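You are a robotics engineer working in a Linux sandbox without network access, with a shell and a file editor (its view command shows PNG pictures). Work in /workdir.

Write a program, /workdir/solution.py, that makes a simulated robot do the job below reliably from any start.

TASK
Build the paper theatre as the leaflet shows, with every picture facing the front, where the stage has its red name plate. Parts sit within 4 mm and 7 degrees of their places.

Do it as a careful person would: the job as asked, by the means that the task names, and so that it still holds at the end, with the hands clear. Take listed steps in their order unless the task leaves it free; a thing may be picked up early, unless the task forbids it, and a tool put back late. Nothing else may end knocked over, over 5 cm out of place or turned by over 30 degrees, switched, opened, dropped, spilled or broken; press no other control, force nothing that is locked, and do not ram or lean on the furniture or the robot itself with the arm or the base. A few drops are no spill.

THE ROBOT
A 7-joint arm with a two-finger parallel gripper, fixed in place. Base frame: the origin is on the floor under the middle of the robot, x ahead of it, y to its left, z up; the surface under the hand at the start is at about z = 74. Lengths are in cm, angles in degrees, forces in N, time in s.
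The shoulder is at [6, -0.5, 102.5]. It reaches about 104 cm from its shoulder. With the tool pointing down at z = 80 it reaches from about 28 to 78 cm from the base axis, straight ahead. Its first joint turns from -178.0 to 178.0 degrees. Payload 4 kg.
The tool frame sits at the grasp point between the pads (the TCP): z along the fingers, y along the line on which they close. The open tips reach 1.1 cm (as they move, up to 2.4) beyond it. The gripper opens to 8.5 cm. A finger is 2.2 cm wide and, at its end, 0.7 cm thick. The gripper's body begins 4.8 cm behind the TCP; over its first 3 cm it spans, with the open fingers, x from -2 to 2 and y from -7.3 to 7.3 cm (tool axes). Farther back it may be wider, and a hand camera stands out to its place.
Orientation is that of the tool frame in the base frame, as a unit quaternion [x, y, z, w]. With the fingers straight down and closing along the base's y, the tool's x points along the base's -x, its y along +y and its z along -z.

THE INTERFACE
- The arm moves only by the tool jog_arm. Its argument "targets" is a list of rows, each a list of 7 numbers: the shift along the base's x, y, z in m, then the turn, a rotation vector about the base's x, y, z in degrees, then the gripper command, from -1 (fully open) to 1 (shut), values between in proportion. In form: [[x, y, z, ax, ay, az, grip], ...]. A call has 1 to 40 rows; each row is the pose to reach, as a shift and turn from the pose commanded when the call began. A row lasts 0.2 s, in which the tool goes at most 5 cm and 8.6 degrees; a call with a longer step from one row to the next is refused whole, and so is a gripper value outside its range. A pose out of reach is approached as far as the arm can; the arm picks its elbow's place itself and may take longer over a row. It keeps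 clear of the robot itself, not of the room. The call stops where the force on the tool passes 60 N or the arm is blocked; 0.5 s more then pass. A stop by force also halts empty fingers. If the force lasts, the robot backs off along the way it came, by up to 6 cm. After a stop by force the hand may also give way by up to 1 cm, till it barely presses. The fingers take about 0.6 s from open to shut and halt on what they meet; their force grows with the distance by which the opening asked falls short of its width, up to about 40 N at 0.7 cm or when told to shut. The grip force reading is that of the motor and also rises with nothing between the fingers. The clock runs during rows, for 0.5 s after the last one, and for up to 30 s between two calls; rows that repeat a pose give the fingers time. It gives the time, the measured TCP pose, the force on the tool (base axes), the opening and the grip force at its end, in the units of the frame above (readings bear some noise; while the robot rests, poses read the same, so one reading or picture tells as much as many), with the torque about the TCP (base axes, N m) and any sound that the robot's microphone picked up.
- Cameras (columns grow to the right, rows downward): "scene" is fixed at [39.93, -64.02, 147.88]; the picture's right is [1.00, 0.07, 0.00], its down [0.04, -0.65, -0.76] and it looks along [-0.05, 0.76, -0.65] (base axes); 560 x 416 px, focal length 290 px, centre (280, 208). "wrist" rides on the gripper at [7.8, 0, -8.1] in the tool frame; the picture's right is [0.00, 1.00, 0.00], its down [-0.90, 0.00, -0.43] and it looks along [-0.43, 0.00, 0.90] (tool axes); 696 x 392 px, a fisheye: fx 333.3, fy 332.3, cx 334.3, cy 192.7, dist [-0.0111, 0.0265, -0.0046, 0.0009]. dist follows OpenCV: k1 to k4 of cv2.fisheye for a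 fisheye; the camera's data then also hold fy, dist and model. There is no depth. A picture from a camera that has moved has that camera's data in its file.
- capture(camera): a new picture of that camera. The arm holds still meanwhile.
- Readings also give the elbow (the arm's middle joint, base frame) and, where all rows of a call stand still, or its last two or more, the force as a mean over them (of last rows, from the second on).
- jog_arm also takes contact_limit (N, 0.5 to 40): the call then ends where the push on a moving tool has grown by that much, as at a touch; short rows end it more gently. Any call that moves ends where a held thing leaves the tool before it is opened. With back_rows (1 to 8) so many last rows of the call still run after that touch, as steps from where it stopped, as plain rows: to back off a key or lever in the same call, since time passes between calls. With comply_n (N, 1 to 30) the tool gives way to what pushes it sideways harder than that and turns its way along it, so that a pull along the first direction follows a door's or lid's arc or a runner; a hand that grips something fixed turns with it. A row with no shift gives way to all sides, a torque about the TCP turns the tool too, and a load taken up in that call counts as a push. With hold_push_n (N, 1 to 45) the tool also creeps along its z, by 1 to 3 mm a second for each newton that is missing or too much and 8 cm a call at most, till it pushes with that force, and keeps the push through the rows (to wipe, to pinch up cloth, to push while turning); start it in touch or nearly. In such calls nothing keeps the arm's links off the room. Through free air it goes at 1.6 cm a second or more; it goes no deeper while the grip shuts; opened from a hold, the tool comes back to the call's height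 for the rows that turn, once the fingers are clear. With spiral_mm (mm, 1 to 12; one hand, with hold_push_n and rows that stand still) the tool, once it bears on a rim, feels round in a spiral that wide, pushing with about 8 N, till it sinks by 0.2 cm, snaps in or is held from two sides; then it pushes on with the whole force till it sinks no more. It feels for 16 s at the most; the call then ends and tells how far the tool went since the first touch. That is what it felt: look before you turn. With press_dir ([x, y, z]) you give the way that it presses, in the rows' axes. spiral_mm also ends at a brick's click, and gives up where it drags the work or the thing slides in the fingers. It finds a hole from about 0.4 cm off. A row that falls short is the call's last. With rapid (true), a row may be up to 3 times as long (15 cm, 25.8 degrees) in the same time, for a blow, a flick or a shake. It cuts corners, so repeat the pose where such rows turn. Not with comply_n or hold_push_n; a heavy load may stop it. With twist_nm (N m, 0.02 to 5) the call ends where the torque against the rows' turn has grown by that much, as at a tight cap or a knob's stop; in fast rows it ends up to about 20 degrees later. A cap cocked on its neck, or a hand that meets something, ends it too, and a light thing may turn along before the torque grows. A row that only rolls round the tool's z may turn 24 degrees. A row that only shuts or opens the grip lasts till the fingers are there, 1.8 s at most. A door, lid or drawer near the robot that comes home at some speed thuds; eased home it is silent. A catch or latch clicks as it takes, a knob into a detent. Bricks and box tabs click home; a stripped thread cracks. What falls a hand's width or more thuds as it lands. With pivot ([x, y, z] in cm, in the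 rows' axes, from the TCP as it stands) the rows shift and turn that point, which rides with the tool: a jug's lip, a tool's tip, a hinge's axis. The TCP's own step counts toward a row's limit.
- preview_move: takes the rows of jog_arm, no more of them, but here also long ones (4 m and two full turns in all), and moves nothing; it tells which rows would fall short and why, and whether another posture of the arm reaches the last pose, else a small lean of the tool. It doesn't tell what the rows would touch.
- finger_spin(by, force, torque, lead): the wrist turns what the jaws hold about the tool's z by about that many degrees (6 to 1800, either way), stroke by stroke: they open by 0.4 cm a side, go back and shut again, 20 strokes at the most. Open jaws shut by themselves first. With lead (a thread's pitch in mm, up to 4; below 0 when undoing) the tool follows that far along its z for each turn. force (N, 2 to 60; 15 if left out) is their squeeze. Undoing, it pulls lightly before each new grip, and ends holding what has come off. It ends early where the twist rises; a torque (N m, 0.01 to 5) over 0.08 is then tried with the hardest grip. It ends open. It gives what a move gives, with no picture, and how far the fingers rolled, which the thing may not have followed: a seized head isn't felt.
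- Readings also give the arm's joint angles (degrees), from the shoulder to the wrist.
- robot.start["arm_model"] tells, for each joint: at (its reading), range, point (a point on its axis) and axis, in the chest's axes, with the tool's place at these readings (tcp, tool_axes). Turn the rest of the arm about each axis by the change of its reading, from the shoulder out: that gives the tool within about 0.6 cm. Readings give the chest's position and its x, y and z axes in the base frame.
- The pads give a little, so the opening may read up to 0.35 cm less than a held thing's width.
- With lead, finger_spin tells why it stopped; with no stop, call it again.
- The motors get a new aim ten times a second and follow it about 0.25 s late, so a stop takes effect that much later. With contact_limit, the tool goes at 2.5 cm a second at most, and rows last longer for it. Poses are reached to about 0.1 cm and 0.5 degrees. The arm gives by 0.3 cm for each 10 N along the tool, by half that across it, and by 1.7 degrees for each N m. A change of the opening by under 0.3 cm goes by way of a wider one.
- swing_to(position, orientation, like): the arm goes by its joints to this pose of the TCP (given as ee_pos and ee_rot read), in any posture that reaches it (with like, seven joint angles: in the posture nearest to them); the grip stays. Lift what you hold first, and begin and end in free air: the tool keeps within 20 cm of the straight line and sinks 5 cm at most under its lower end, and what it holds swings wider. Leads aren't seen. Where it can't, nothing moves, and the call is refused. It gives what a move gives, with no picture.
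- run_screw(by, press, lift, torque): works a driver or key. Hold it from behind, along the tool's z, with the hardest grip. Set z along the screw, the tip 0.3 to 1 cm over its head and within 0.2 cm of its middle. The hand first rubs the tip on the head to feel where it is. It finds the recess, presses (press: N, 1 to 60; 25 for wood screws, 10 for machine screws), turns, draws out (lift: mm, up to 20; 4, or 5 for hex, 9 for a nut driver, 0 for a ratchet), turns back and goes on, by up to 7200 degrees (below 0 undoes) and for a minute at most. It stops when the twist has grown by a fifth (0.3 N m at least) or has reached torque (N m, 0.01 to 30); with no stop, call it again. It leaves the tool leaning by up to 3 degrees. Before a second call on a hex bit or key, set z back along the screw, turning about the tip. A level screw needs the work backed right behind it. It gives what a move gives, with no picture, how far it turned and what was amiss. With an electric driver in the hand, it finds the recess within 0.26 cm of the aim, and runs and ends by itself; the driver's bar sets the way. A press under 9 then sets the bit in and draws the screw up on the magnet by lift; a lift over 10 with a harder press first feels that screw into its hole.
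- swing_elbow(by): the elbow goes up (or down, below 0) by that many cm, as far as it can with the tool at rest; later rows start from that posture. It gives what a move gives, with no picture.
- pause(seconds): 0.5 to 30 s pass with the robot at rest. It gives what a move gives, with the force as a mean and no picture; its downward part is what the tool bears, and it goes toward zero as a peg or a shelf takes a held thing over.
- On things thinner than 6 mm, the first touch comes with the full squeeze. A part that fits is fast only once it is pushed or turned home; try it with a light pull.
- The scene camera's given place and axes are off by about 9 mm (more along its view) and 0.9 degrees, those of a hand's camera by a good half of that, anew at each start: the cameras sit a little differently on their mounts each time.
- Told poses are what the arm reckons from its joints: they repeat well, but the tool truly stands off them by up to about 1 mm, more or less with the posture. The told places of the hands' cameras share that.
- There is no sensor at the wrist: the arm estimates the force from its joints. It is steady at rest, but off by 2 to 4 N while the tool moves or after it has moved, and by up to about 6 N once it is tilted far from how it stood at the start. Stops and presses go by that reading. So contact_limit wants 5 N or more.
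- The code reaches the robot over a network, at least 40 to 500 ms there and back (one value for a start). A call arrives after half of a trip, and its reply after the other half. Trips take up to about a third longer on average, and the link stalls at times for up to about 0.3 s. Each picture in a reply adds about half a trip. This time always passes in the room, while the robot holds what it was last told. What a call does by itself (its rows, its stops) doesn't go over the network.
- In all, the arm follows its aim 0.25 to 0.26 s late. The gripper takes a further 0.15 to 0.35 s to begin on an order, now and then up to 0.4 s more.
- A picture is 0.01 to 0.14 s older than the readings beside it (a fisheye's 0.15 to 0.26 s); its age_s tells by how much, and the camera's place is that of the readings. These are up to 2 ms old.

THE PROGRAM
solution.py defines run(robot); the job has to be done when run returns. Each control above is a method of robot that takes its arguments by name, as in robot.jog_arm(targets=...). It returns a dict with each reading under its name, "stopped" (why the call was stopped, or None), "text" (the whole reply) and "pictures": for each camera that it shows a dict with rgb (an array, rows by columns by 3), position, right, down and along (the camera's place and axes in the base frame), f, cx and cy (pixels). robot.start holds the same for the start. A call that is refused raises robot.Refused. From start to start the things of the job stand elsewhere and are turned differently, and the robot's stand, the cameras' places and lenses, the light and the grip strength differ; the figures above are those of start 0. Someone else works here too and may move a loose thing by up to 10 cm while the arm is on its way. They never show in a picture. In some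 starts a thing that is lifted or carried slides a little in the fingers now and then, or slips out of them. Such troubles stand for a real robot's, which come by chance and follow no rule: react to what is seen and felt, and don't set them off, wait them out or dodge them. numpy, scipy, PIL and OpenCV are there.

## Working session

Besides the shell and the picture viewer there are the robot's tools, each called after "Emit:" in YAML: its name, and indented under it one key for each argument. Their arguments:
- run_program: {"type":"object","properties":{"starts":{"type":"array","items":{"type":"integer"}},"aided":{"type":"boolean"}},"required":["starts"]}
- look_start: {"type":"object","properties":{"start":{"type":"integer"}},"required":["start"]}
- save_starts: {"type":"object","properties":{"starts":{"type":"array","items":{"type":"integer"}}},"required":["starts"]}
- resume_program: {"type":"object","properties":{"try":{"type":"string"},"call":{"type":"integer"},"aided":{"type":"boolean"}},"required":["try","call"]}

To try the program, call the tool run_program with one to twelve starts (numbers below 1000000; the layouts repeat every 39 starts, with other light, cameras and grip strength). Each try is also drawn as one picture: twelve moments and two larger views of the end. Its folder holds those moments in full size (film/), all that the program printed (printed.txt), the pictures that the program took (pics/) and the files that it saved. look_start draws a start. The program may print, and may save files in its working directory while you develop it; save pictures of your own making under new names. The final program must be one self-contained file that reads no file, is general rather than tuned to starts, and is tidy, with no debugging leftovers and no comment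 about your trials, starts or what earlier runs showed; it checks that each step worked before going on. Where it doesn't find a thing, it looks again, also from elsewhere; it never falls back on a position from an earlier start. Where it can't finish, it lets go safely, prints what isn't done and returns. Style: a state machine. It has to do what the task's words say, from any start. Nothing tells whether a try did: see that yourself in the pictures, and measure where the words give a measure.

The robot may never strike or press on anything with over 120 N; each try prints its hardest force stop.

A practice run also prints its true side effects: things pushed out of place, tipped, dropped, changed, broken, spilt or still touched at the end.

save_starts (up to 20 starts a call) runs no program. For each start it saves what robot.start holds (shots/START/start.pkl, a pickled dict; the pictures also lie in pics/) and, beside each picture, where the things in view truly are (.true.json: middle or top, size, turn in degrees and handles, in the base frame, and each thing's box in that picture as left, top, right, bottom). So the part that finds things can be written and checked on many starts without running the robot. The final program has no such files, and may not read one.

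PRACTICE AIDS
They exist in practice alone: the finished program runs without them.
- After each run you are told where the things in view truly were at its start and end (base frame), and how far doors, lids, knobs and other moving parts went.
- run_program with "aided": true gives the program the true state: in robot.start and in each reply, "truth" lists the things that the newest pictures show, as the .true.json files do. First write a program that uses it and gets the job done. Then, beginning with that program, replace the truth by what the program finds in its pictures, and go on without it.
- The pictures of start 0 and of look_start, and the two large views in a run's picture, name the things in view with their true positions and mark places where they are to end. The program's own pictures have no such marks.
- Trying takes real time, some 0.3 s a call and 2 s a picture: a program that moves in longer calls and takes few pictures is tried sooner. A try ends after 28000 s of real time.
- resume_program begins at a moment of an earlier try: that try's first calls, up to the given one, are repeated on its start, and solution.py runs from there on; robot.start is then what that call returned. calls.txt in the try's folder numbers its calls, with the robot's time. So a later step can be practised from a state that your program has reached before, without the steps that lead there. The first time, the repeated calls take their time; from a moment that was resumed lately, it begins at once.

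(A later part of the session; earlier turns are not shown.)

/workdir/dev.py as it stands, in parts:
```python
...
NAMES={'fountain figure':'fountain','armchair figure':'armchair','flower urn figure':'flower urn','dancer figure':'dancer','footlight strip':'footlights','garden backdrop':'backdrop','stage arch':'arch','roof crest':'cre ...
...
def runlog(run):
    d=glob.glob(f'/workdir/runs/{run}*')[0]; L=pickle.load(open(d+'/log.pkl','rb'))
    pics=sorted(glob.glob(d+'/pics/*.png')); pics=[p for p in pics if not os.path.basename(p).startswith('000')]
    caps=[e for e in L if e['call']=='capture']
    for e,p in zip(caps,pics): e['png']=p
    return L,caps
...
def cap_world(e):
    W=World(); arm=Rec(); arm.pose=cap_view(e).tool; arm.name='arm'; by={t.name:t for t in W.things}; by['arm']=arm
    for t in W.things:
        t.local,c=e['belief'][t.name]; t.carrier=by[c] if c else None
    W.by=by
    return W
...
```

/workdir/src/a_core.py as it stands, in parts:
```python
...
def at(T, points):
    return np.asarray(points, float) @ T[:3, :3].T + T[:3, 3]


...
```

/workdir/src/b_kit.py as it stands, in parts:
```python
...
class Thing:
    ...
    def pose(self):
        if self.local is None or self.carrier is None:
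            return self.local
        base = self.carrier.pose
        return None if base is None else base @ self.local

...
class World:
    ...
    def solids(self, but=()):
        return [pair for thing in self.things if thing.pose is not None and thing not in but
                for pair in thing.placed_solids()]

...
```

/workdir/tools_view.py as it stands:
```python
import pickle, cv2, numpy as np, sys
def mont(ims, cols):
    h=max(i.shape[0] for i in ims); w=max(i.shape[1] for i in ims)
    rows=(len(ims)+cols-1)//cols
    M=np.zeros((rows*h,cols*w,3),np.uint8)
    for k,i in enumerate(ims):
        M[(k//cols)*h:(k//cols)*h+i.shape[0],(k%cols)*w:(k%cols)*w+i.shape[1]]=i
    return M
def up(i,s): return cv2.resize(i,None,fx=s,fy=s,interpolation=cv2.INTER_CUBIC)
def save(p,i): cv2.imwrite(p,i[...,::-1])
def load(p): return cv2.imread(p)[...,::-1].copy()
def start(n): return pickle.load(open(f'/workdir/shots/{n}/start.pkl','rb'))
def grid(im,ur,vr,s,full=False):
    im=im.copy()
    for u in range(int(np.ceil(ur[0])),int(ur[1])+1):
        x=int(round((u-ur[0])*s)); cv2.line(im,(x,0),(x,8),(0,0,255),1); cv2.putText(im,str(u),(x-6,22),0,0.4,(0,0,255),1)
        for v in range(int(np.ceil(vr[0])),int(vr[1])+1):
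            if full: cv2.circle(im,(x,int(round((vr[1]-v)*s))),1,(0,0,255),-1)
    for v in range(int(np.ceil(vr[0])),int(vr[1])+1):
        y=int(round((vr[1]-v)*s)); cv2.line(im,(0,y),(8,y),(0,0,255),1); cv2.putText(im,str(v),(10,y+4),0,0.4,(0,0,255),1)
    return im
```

```bash
cd /workdir && export OMP_NUM_THREADS=1 OPENBLAS_NUM_THREADS=1
cat > t20.py <<'E'
# in-hand pose of the held thing by truth, per look: offset of true centre from belief, in the tool frame
from dev import *
RN={v:k for k,v in NAMES.items()}
def true_of(e,th):
    name=RN.get(th.name) or ('roof beam' if 'beam' in th.name else th.name.split()[1]+' wing')
    c=at(th.pose,(th.solids[0].low+th.solids[0].high)/2); ts=[t for t in e['truth'] or [] if t['name']==name]
    return (min(ts,key=lambda t:np.linalg.norm(c-t['centre'])),c) if ts else (None,c)
if __name__=='__main__':
  for run in sys.argv[1:]:
    L,C=runlog(run); print(run,'grip',np.median([e['state']['grip_force'] for e in C if e['tag']=='align'])); last=None; 
    for e in C:
        W=cap_world(e); th=W.by.get(e['thing'])
        if th is None or getattr(th.carrier,'name','')!='arm': continue
        t,c=true_of(e,th)
        if t is None: continue
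        d=W.by['arm'].pose[:3,:3].T@(np.array(t['centre'])-c); key=(e['thing'],)
        if last is None or last[0]!=key: last=(key,d,t['tilt']); 
        if np.linalg.norm(d-last[1])>0.22 or abs(t['tilt']-last[2])>=2 and 'beam' not in e['thing'] and e['tag']!='carry':
            print('  ',e['n'],e['tag'],e['thing'],'was',last[1].round(2),last[2],'now',d.round(2),'tilt',t['tilt']); last=(key,d,t['tilt'])
E
python3 t20.py $(cd runs; ls -d 016* 013*) | cut -c1-140
```

```text
013_start40 grip 18.0
   43 align fountain was [0.02 0.01 2.02] 0 now [ 0.01 -0.08  2.03] tilt 2
013_start42 grip 17.1
013_start45 grip 17.9
013_start46 grip 16.3
   240 carry right column was [0.05 0.09 0.06] 0 now [-11.99  -6.    15.56] tilt 32
   242 align right column was [-11.99  -6.    15.56] 32 now [-11.8   -6.32   2.57] tilt 32
   244 align right column was [-11.8   -6.32   2.57] 32 now [-11.95  -6.33   1.93] tilt 32
   247 insert right column was [-11.95  -6.33   1.93] 32 now [-11.9   -6.34   0.12] tilt 32
   291 insert first beam was [ 0.04 -0.07  0.03] 0 now [-0.03 -0.13 -0.38] tilt 5
013_start48 grip 36.849999999999994
   245 align right column was [0.14 0.05 0.01] 0 now [-0.    0.1   0.18] tilt 0
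   247 align right column was [-0.    0.1   0.18] 0 now [ 0.06 -0.03 -0.01] tilt 0
013_start51 grip 28.1
013_start52 grip 24.05
   303 align first beam was [-0.02 -0.07 -0.  ] 0 now [-0.08  0.06  0.17] tilt 5
   345 carry crest was [ 0.04 -0.05  0.02] 0 now [0.03 0.01 0.28] tilt 1
013_start53 grip 33.6
   246 align left column was [-0.04  0.04 -0.01] 0 now [-0.02 -0.13  0.13] tilt 0
016_start106 grip 27.9
   218 carry left column was [0.09 0.04 0.01] 0 now [-0.26 -0.01  0.37] tilt 4
016_start116 grip 36.4
   192 align footlights was [0.09 0.03 0.89] 1 now [ 0.16 -0.    0.87] tilt 3
   199 align footlights was [ 0.16 -0.    0.87] 3 now [0.11 0.04 0.86] tilt 1
   278 align footlights was [0.11 0.04 0.86] 1 now [0.28 0.06 0.75] tilt 7
   282 align footlights was [0.28 0.06 0.75] 7 now [ 0.18 -0.05  0.74] tilt 2
   285 align footlights was [ 0.18 -0.05  0.74] 2 now [ 0.14 -0.03  0.74] tilt 0
   299 align footlights was [ 0.14 -0.03  0.74] 0 now [-0.05 -0.05  0.83] tilt 8
   303 align footlights was [-0.05 -0.05  0.83] 8 now [0.08 0.01 0.73] tilt 2
   306 align footlights was [0.08 0.01 0.73] 2 now [0.13 0.05 0.67] tilt 0
016_start80 grip 16.4
   182 align left tree was [ 0.02 -0.13 -0.03] 0 now [-0.01  0.1  -0.02] tilt 0
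   299 align first beam was [-0.11 -0.   -0.02] 10 now [-0.11  0.01 -0.44] tilt 4
016_start82 grip 37.6
016_start86 grip 15.0
016_start93 grip 38.3
   336 align first beam was [-0.01  0.04  0.02] 0 now [-0.44  0.07  0.74] tilt 1
   353 align first beam was [-0.44  0.07  0.74] 1 now [-0.31  0.04  0.46] tilt 0
   355 align first beam was [-0.31  0.04  0.46] 0 now [-0.45  0.    0.65] tilt 1
   360 align first beam was [-0.45  0.    0.65] 1 now [-0.24  0.05  0.33] tilt 1
   362 align first beam was [-0.24  0.05  0.33] 1 now [-0.15  0.06  0.08] tilt 1
   403 lift second beam was [-3.08  0.08  0.12] 90 now [ 0.95 -0.06  0.9 ] tilt 90
   539 align second beam was [ 0.95 -0.06  0.9 ] 90 now [ 0.7  -0.04  0.8 ] tilt 90
016_start95 grip 38.7
   312 align second beam was [ 0.04  0.01 -0.03] 0 now [-0.19 -0.02  0.09] tilt 1
016_start98 grip 18.15
   141 survey dancer was [ 0.3  -0.03  1.05] 0 now [ 0.28 -0.06  1.03] tilt 15
```

```bash
cd /workdir && ls && wc -l src/*.py && cat build.sh && cat src/a_core.py src/b_kit.py
```

```text
__pycache__
beams.pkl
build.sh
cal.pkl
cards_rect.pkl
dev.py
ex1.py
ex2.py
ex3.py
ex4.py
explib.py
geo.py
leaf.pkl
pics
runs
shots
solution.py
src
src_v1
src_v2
start0
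sub.py
t1.py
t10.py
t11.py
t12.py
t13.py
t14.py
t15.py
t16.py
t17.py
t18.py
t19.py
t2.py
t20.py
t3.py
t4.py
t5.py
t6.py
t7.py
t8.py
t9.py
t_cal.py
t_cards.py
t_hold.py
tools_view.py
v
z_dev.py
   64 src/a_core.py
  325 src/b_kit.py
  282 src/c_vision.py
  189 src/d_arm.py
  175 src/e_find.py
  247 src/f_plan.py
  381 src/g_job.py
 1663 total
#!/bin/bash
# usage: build.sh [extra files]  -> solution.py
cd /workdir && cat src/[a-y]_*.py "$@" > solution.py && python3 -m py_compile solution.py
from collections import Counter
from functools import cache
from itertools import product

import cv2
import numpy as np
from scipy.ndimage import gaussian_filter1d, maximum_filter1d, uniform_filter1d
from scipy.spatial.transform import Rotation

# ------------------------------------------------------------------ poses
# A pose is a 4 x 4 matrix.  Lengths are in cm, angles in degrees.


def pose(shift=(0, 0, 0), turn=(0, 0, 0)):
    """The pose with this shift and this rotation vector."""
    T = np.eye(4)
    T[:3, :3] = cv2.Rodrigues(np.radians(np.asarray(turn, float)))[0]
    T[:3, 3] = shift
    return T


def flat(x, y, z, yaw):
    return pose((x, y, z), (0, 0, yaw))


def inv(T):
    out = np.eye(4)
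    out[:3, :3] = T[:3, :3].T
    out[:3, 3] = -T[:3, :3].T @ T[:3, 3]
    return out


def at(T, points):
    return np.asarray(points, float) @ T[:3, :3].T + T[:3, 3]


def turn_of(T):
    return Rotation.from_matrix(T[:3, :3]).as_rotvec(degrees=True)


def yaw_of(T):
    return float(np.degrees(np.arctan2(T[1, 0], T[0, 0])))


def wrap(angle):
    return (angle + 180) % 360 - 180


def heading(angle):
    return np.array([np.cos(np.radians(angle)), np.sin(np.radians(angle))])


def unit(v):
    v = np.asarray(v, float)
    return v / (np.linalg.norm(v, axis=-1, keepdims=True) + 1e-12)


def bilinear(image, uv):
    """The image's values at these pixel places, for any shape of uv."""
    spots = np.asarray(uv, np.float32).reshape(-1, 2)
    count = len(spots)
    spots = np.pad(spots, ((0, -count % 512 + 512), (0, 0))).reshape(-1, 512, 2)
    values = cv2.remap(image, spots, None, cv2.INTER_LINEAR, borderMode=cv2.BORDER_REPLICATE)
    return values.reshape(-1, *image.shape[2:])[:count].reshape(np.shape(uv)[:-1] + image.shape[2:])


# ------------------------------------------------------------------ shapes


class Prism:
    """An outline in the x-z plane, drawn out along y and set at `place` in its owner's frame."""

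    CELL = 0.05
    RIM = 2.0

    def __init__(self, outline, thickness, place=None):
        outline = np.array(outline, float)
        ahead = np.roll(outline, -1, 0)
        if np.sum(outline[:, 0] * ahead[:, 1] - ahead[:, 0] * outline[:, 1]) < 0:
            outline = outline[::-1]
        self.outline = outline
        self.place = np.eye(4) if place is None else place
        self.low = np.insert(outline.min(0), 1, -thickness / 2)
        self.high = np.insert(outline.max(0), 1, thickness / 2)
        self.corners = np.array(list(product(*zip(self.low, self.high))))
        self.field = None if len(outline) == 4 else self._field()

    def _cells(self, xz):
        return (xz - self.low[::2] + self.RIM) / self.CELL

    def _field(self):
        columns, rows = np.ceil(self._cells(self.high[::2] + self.RIM)).astype(int) + 1
        mask = np.zeros((rows, columns), np.uint8)
        cv2.fillPoly(mask, [np.round(self._cells(self.outline) * 16).astype(np.int32)], 1, shift=4)
        outside, inside = (cv2.distanceTransform(m, cv2.DIST_L2, 5) for m in (1 - mask, mask))
        return (outside - inside) * self.CELL

    def distance(self, points):
        """Signed distance of points, given in the prism's own frame."""
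        gaps = np.maximum(self.low - points, points - self.high)
        if self.field is not None:
            beyond = np.linalg.norm(np.maximum(gaps[..., ::2], 0), axis=-1)
            inplane = bilinear(self.field, self._cells(points[..., ::2]))
            gaps = np.stack([np.where(beyond > 0, np.maximum(inplane, beyond), inplane), gaps[..., 1]], -1)
        return np.linalg.norm(np.maximum(gaps, 0), axis=-1) + np.minimum(gaps.max(-1), 0)

    def blocks(self, eye, points, margin):
        """Which of the sight lines from the eye to the points pass through the prism."""
        span = points - eye
        span = np.where(np.abs(span) < 1e-9, 1e-9, span)
        a, b = (self.low - margin - eye) / span, (self.high + margin - eye) / span
        enter = np.maximum(np.minimum(a, b).max(1), 0)
        leave = np.minimum(np.maximum(a, b).min(1), 1 - (0.3 + 2 * margin) / np.linalg.norm(span, axis=1))
        hit = enter < leave
        if self.field is not None and hit.any():
            steps = enter[hit, None] + (leave - enter)[hit, None] * np.linspace(0, 1, 7)
            probes = eye + steps[..., None] * span[hit, None]
            hit[hit] = (bilinear(self.field, self._cells(probes[..., ::2])) < margin).any(1)
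        return hit

    def edges(self, step, faces_only=False):
        """Sample points of the edges, as rows for `line`."""
        rows = []
        corners = np.insert(self.outline, 1, 0, axis=1)
        sides = np.roll(corners, -1, 0) - corners
        normals = unit(np.cross((0, -1, 0), -sides))
        for i, (corner, side, normal) in enumerate(zip(corners, sides, normals)):
            for y in (self.low[1], self.high[1]):
                start, face = corner + (0, y, 0), (0, np.sign(y), 0)
                rows.append(line(start, start + side, step, face, face if faces_only else normal))
            if not faces_only and np.cross(sides[i - 1], side)[1] < 0:
                rows.append(line(corner + (0, self.low[1], 0), corner + (0, self.high[1], 0), step,
                                 normal, normals[i - 1]))
        return shifted(self.place, np.concatenate(rows))


def box(x, y, z):
    """A block that spans these three ranges."""
    outline = [(x[0], z[0]), (x[1], z[0]), (x[1], z[1]), (x[0], z[1])]
    return Prism(outline, abs(y[1] - y[0]), pose((0, (y[0] + y[1]) / 2, 0)))


def line(start, end, step, face=(0, 0, 1), other_face=(0, 0, 1), groove=False):
    """Samples of an edge.  Each holds its place, its direction, the normals of the two faces
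    that meet there, and whether it is a dark groove rather than a step in colour."""
    start, end = np.array(start, float), np.array(end, float)
    count = int(round(np.linalg.norm(end - start) / step))
    rows = np.zeros((count, 5, 3))
    rows[:, 0] = start + (end - start) * (np.arange(count)[:, None] + 0.5) / max(count, 1)
    rows[:, 1], rows[:, 2], rows[:, 3], rows[:, 4] = unit(end - start), face, other_face, groove
    return rows


def shifted(T, edges):
    out = edges.copy()
    out[:, :4] = edges[:, :4] @ T[:3, :3].T
    out[:, 0] += T[:3, 3]
    return out


class Thing:
    """A rigid thing.  It stands in the room, or rides on a carrier (a board, the stage, the hand)."""

    def __init__(self, name, solids, edges):
        self.name, self.solids, self.edges = name, solids, edges
        self.carrier = None
        self.local = None

    @property
    def pose(self):
        if self.local is None or self.carrier is None:
            return self.local
        base = self.carrier.pose
        return None if base is None else base @ self.local

    def put(self, T, carrier=None):
        self.carrier = carrier
        self.local = T if carrier is None else inv(carrier.pose) @ T

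    def placed_solids(self):
        return [(solid, self.pose @ solid.place) for solid in self.solids]


def top_of(thing):
    return at(thing.pose, thing.solids[0].corners)[:, 2].max()


# ------------------------------------------------------------------ the kit
# Stage, boards and cards share their axes: x to the right as seen from the front, y to the
# back, z up.  A card's origin is the middle of its tab's lower edge.  A beam's origin is its
# middle, and its x runs from the end with the crest's slot to the far end.

TABLE_Z = 74.0
STAGE_SIZE = (20.8, 16.8, 2.6)
BOARD_SIZE = (24.0, 26.0, 0.8)
HOLDER_HEIGHT = 1.1
CARD_THICKNESS = 0.2
TAB = 1.4
WING_TOP = 12.4
BEAM_SIZE = (14.2, 1.2, 2.2)
BEAM_NOTCHES = (-5.7, 0.1, 2.9, 5.7)
BEAM_SLOT = -4.3
NOTCH_DEPTH = 1.0
SLOT_DEPTH = 0.85
CREST_TAB = 0.6
BEAM_X, BEAM_Y = 8.2, 1.3
LEAFLET_SIZE = (42.0, 30.6)
LEAFLET_SLOPE = 60.0
LEAFLET_PICTURES = [(-15.2, 22.2, 4.4), (-5.1, 21.8, 4.2), (5.1, 21.8, 4.4), (15.4, 22.2, 2.8), (-15.2, 13.3, 2.8),
                    (-5.1, 13.4, 3.0), (5.1, 13.3, 3.2), (15.3, 13.0, 2.8), (-15.2, 4.7, 2.9), (-2.6, 4.8, 3.6),
                    (12.7, 5.0, 4.3)]


def mirrored(half):
    return half + [(-x, z) for x, z in half[::-1] if x]


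def tab_side(half_width):
    return [(half_width - 0.25, 0), (half_width, 0.25), (half_width, TAB)]


def tabbed(body, half_width):
    """The outline of a body, given from its right shoulder round to its left one, with its tab."""
    return tab_side(half_width) + body + [(-x, z) for x, z in tab_side(half_width)[::-1]]


def flipped(outline):
    return [(-x, z) for x, z in outline]


def top_with_beam_seats(half_width):
    return [(half_width, 12.8), (9.15, 12.8), (8.9, WING_TOP), (7.5, WING_TOP), (7.25, 12.8)]


FOUNTAIN = tabbed(mirrored([(2.03, TAB), (2.03, 2.5), (1.9, 2.65), (1.88, 3.9), (1.7, 4.9), (1.35, 5.8),
                            (0.95, 6.45), (0.5, 6.78), (0, 6.88)]), 1.2)
ARMCHAIR = tabbed(mirrored([(1.72, TAB), (1.8, 2.25), (1.72, 2.65), (1.95, 3.15), (2.05, 4.05), (1.9, 4.5),
                            (1.52, 4.7), (1.48, 5.35), (1.2, 5.95), (0.65, 6.3), (0, 6.4)]), 1.2)
URN = tabbed(mirrored([(1.7, TAB), (1.7, 1.88), (0.6, 1.88), (0.5, 2.1), (1.1, 2.65), (1.35, 3.9), (1.7, 4.45),
                       (1.8, 5.05), (1.6, 5.65), (1.1, 6.1), (0.5, 6.3), (0, 6.35)]), 1.2)
DANCER = tabbed([(1.7, TAB), (1.7, 1.88), (0.3, 1.88), (0.3, 2.4), (1.25, 3.1), (1.2, 3.5), (0.95, 3.8)]
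                + mirrored([(1.6, 4.05), (1.8, 4.45), (1.55, 4.85), (0.55, 5.15), (0.6, 5.9), (1.15, 6.65),
                            (0.6, 7.65), (0.3, 7.8)])
                + [(-0.45, 3.7), (-0.45, 1.88), (-1.7, 1.88), (-1.7, TAB)], 1.2)
LAMPS = [(x + 0.92 * np.cos(a), 2.83 + 0.92 * np.sin(a))
         for x in (5.4, 2.7, 0, -2.7, -5.4) for a in np.linspace(0.05, np.pi - 0.05, 6)]
FOOTLIGHTS = tabbed([(6.6, TAB), (6.6, 2.88)] + LAMPS + [(-6.6, 2.88), (-6.6, TAB)], 4.5)
BACKDROP = tabbed(mirrored([(9.5, TAB)] + top_with_beam_seats(9.5)), 6.0)
TREE = tabbed([(1.6, TAB), (2.05, 2.0), (2.2, 2.7), (1.95, 3.4), (1.4, 3.85), (0.7, 3.98), (-0.2, 3.6), (-0.2, 5.8),
               (0.4, 6.1), (0.7, 6.7), (0.65, 7.25), (1.5, 7.7), (1.85, 8.5), (1.8, 9.25), (2.6, 9.75),
               (2.95, 10.7), (2.7, 11.65), (2.1, 12.2), (1.4, WING_TOP), (-2.22, WING_TOP), (-2.22, TAB)], 1.6)
COLUMN = tabbed([(1.62, TAB), (1.62, 2.8), (1.02, 2.8), (1.02, 10.2), (1.82, 11.2), (1.82, WING_TOP),
                 (-2.2, WING_TOP), (-2.2, TAB)], 1.6)
ARCH = mirrored([(3.0, 10.65), (5.5, 9.35), (6.8, 7.1), (6.8, TAB), (7.1, TAB), (7.1, 0.25), (7.35, 0), (9.05, 0),
                 (9.3, 0.25), (9.3, TAB), (9.8, TAB)] + top_with_beam_seats(9.8))
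CREST = mirrored([(7.25, 0), (7.58, CREST_TAB), (9.4, CREST_TAB), (9.4, 2.1), (2.2, 3.8), (1.25, 4.8)])

# In the leaflet's order: name, outline, board, place on the board, length of its holder,
# place on the stage, and the middle and length of each of its slots there.
FIGURES, SCENERY = "figure board", "scenery board"
CARD_TABLE = [
    ("fountain", FOUNTAIN, FIGURES, (-1.0, -8.5), 3.6, (0.0, 4.2), [(0, 2.4)]),
    ("armchair", ARMCHAIR, FIGURES, (-7.4, -8.5), 3.6, (-2.6, 1.4), [(0, 2.4)]),
    ("flower urn", URN, FIGURES, (-1.0, -2.5), 3.6, (2.6, 1.4), [(0, 2.4)]),
    ("footlights", FOOTLIGHTS, FIGURES, (-4.2, 3.5), 10.2, (0.0, -7.2), [(0, 9.0)]),
    ("dancer", DANCER, FIGURES, (-7.4, -2.5), 3.6, (0.0, -1.6), [(0, 2.4)]),
    ("backdrop", BACKDROP, SCENERY, (0.0, 10.2), 13.2, (0.0, 7.0), [(0, 12.0)]),
    ("left tree", TREE, SCENERY, (-5.5, -3.4), 4.4, (-7.2, 4.2), [(0, 3.2)]),
    ("right tree", flipped(TREE), SCENERY, (5.5, -3.4), 4.4, (7.2, 4.2), [(0, 3.2)]),
    ("left column", COLUMN, SCENERY, (-5.5, -10.2), 4.4, (-7.2, 1.4), [(0, 3.2)]),
    ("right column", flipped(COLUMN), SCENERY, (5.5, -10.2), 4.4, (7.2, 1.4), [(0, 3.2)]),
    ("arch", ARCH, SCENERY, (0.0, 3.4), 19.8, (0.0, -4.4), [(-8.2, 2.2), (8.2, 2.2)]),
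    ("crest", CREST, FIGURES, (0.0, 10.0), 12.0, (0.0, BEAM_Y + BEAM_SLOT), []),
]
BEAM_Z = STAGE_SIZE[2] - TAB + WING_TOP - NOTCH_DEPTH + BEAM_SIZE[2] / 2


def slab(size):
    return box((-size[0] / 2, size[0] / 2), (-size[1] / 2, size[1] / 2), (0, size[2]))


def make_card(name, outline, board, rack, holder, seat, slots):
    solid = Prism(outline, CARD_THICKNESS)
    edges = solid.edges(0.45, faces_only=True)
    card = Thing(name, [solid], edges[edges[:, 0, 2] > TAB + 0.05])
    rim = solid.edges(0.1)
    rim = rim[(np.abs(rim[:, 1, 1]) > 0.5) | (np.arange(len(rim)) % 4 == 0)]
    card.outline_and_rim = rim
    card.depths = (TAB if slots else SLOT_DEPTH, HOLDER_HEIGHT)
    card.board = board
    card.rack = pose((*rack, BOARD_SIZE[2]))
    card.holder = box((rack[0] - holder / 2, rack[0] + holder / 2), (rack[1] - 0.81, rack[1] + 0.81),
                      (BOARD_SIZE[2], BOARD_SIZE[2] + HOLDER_HEIGHT))
    foot = STAGE_SIZE[2] - TAB if slots else BEAM_Z + BEAM_SIZE[2] / 2 - SLOT_DEPTH - CREST_TAB
    card.seat = pose((*seat, foot))
    floor = STAGE_SIZE[2] - 0.12
    card.grooves = [line((seat[0] + x - length / 2 + 0.2, seat[1], floor),
                         (seat[0] + x + length / 2 - 0.2, seat[1], floor), 0.4, groove=True) for x, length in slots]
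    return card


def make_beam(name):
    end, side, top = np.array(BEAM_SIZE) / 2
    block = box((-end, end), (-side, side), (-top, top))
    edges = block.edges(0.1)
    beam = Thing(name, [block], edges[(np.abs(edges[:, 1, 0]) < 0.5) | (np.arange(len(edges)) % 4 == 0)])
    cuts = [(x, -1, NOTCH_DEPTH) for x in BEAM_NOTCHES] + [(BEAM_SLOT, 1, SLOT_DEPTH)]
    grooves = [line((x, y * side, z * (top - 0.3)), (x, y * side, z * (top - depth + 0.1)), 0.1, (0, y, 0), (0, y, 0), True)
               for x, z, depth in cuts for y in (-1, 1)]
    grooves += [line((x, 0.2 - side, z * (top - 0.1)), (x, side - 0.2, z * (top - 0.1)), 0.1, (0, 0, z), (0, 0, z), True)
                for x, z, depth in cuts]
    beam.grooves, beam.slot = np.concatenate(grooves), grooves[-1]
    beam.depths = (NOTCH_DEPTH, 0.0)
    return beam


def make_leaflet(margin=1.2):
    """The leaflet with a margin round it.  Its origin is the middle of its lower edge, on the table."""
    width, height = LEAFLET_SIZE
    side = width / 2 + margin
    outline = [(-side, 0), (side, 0), (side, height + margin), (-side, height + margin)]
    return Thing("leaflet", [Prism(outline, 2 * margin, pose(turn=(LEAFLET_SLOPE - 90, 0, 0)))], None)


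class World:
    """What the robot believes about the things of the job."""

    def __init__(self):
        self.cards = [make_card(*row) for row in CARD_TABLE]
        self.card = {card.name: card for card in self.cards}
        self.crest = self.card["crest"]
        self.stage = Thing("stage", [slab(STAGE_SIZE)], slab(STAGE_SIZE).edges(0.4))
        self.boards = {}
        for name in (FIGURES, SCENERY):
            own = [card for card in self.cards if card.board == name]
            solids = [slab(BOARD_SIZE)] + [card.holder for card in own]
            board = self.boards[name] = Thing(name, solids, np.concatenate([s.edges(0.6) for s in solids]))
            for card in own:
                card.board = card.carrier = board
                card.local = card.rack
        self.beams = [make_beam("first beam"), make_beam("second beam")]
        self.leaflet = make_leaflet()
        self.things = [self.stage, *self.boards.values(), *self.cards, *self.beams, self.leaflet]

    def solids(self, but=()):
        return [pair for thing in self.things if thing.pose is not None and thing not in but
                for pair in thing.placed_solids()]

    def riders(self, thing):
        return [other for other in self.things if other.carrier is thing]

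    def hiders(self, thing):
        """A function that gives all solids as they would stand with this thing at a pose."""
        riders = self.riders(thing)
        others = self.solids(but=[thing, *riders])
        own = [(solid, solid.place) for solid in thing.solids]
        own += [(solid, rider.local @ solid.place) for rider in riders for solid in rider.solids]
        return lambda T: others + [(solid, T @ place) for solid, place in own]

    def edges(self, thing):
        """The edges that show where the stage or a board is, in its own frame."""
        rows = [thing.edges] + [shifted(rider.local, rider.edges) for rider in self.riders(thing)]
        if thing is self.stage:
            rows += [groove for card in self.cards if card.carrier is not thing for groove in card.grooves]
        return np.concatenate(rows)


# ------------------------------------------------------------------ the hand

FULL_OPENING = 8.53


def tip_reach(opening):
    """How far the finger tips stand beyond the TCP."""
    return 2.4 - 1.3 * (opening / FULL_OPENING) ** 2.2


PALM = ((-2.0, 2.0), (-4.0, 4.0), (-9.0, -4.8))
WRIST_BLOCKS = [((-4.2, 4.2), (-4.2, 4.2), (-24.0, -8.0)), ((3.0, 10.0), (-2.0, 2.0), (-12.0, -7.0)),
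                ((3.0, 8.8), (-4.8, 4.8), (-18.0, -13.0)), ((-6.2, -3.0), (-2.0, 2.0), (-13.0, -8.0))]


def finger_blocks(opening):
    """Both fingers with their links, as blocks in the tool frame: ranges of x, y and z."""
    half, tip = opening / 2, tip_reach(opening)
    knuckles = np.linspace((half + 2.55, tip - 5.1), (5.55 + 0.08 * opening, -6.3 - 0.28 * opening), 4)
    blocks = [((-1.1, 1.1), (half, half + 0.7), (tip - 1.2, tip)), ((-1.1, 1.1), (half, half + 1.25), (tip - 4.6, tip - 0.9))]
    blocks += [((-1.9, 1.9), (y - 2.5, y + 0.7), (z - 1.3, z + 0.7)) for y, z in knuckles]
    return blocks + [(x, (-y[1], -y[0]), z) for x, y, z in blocks]
```

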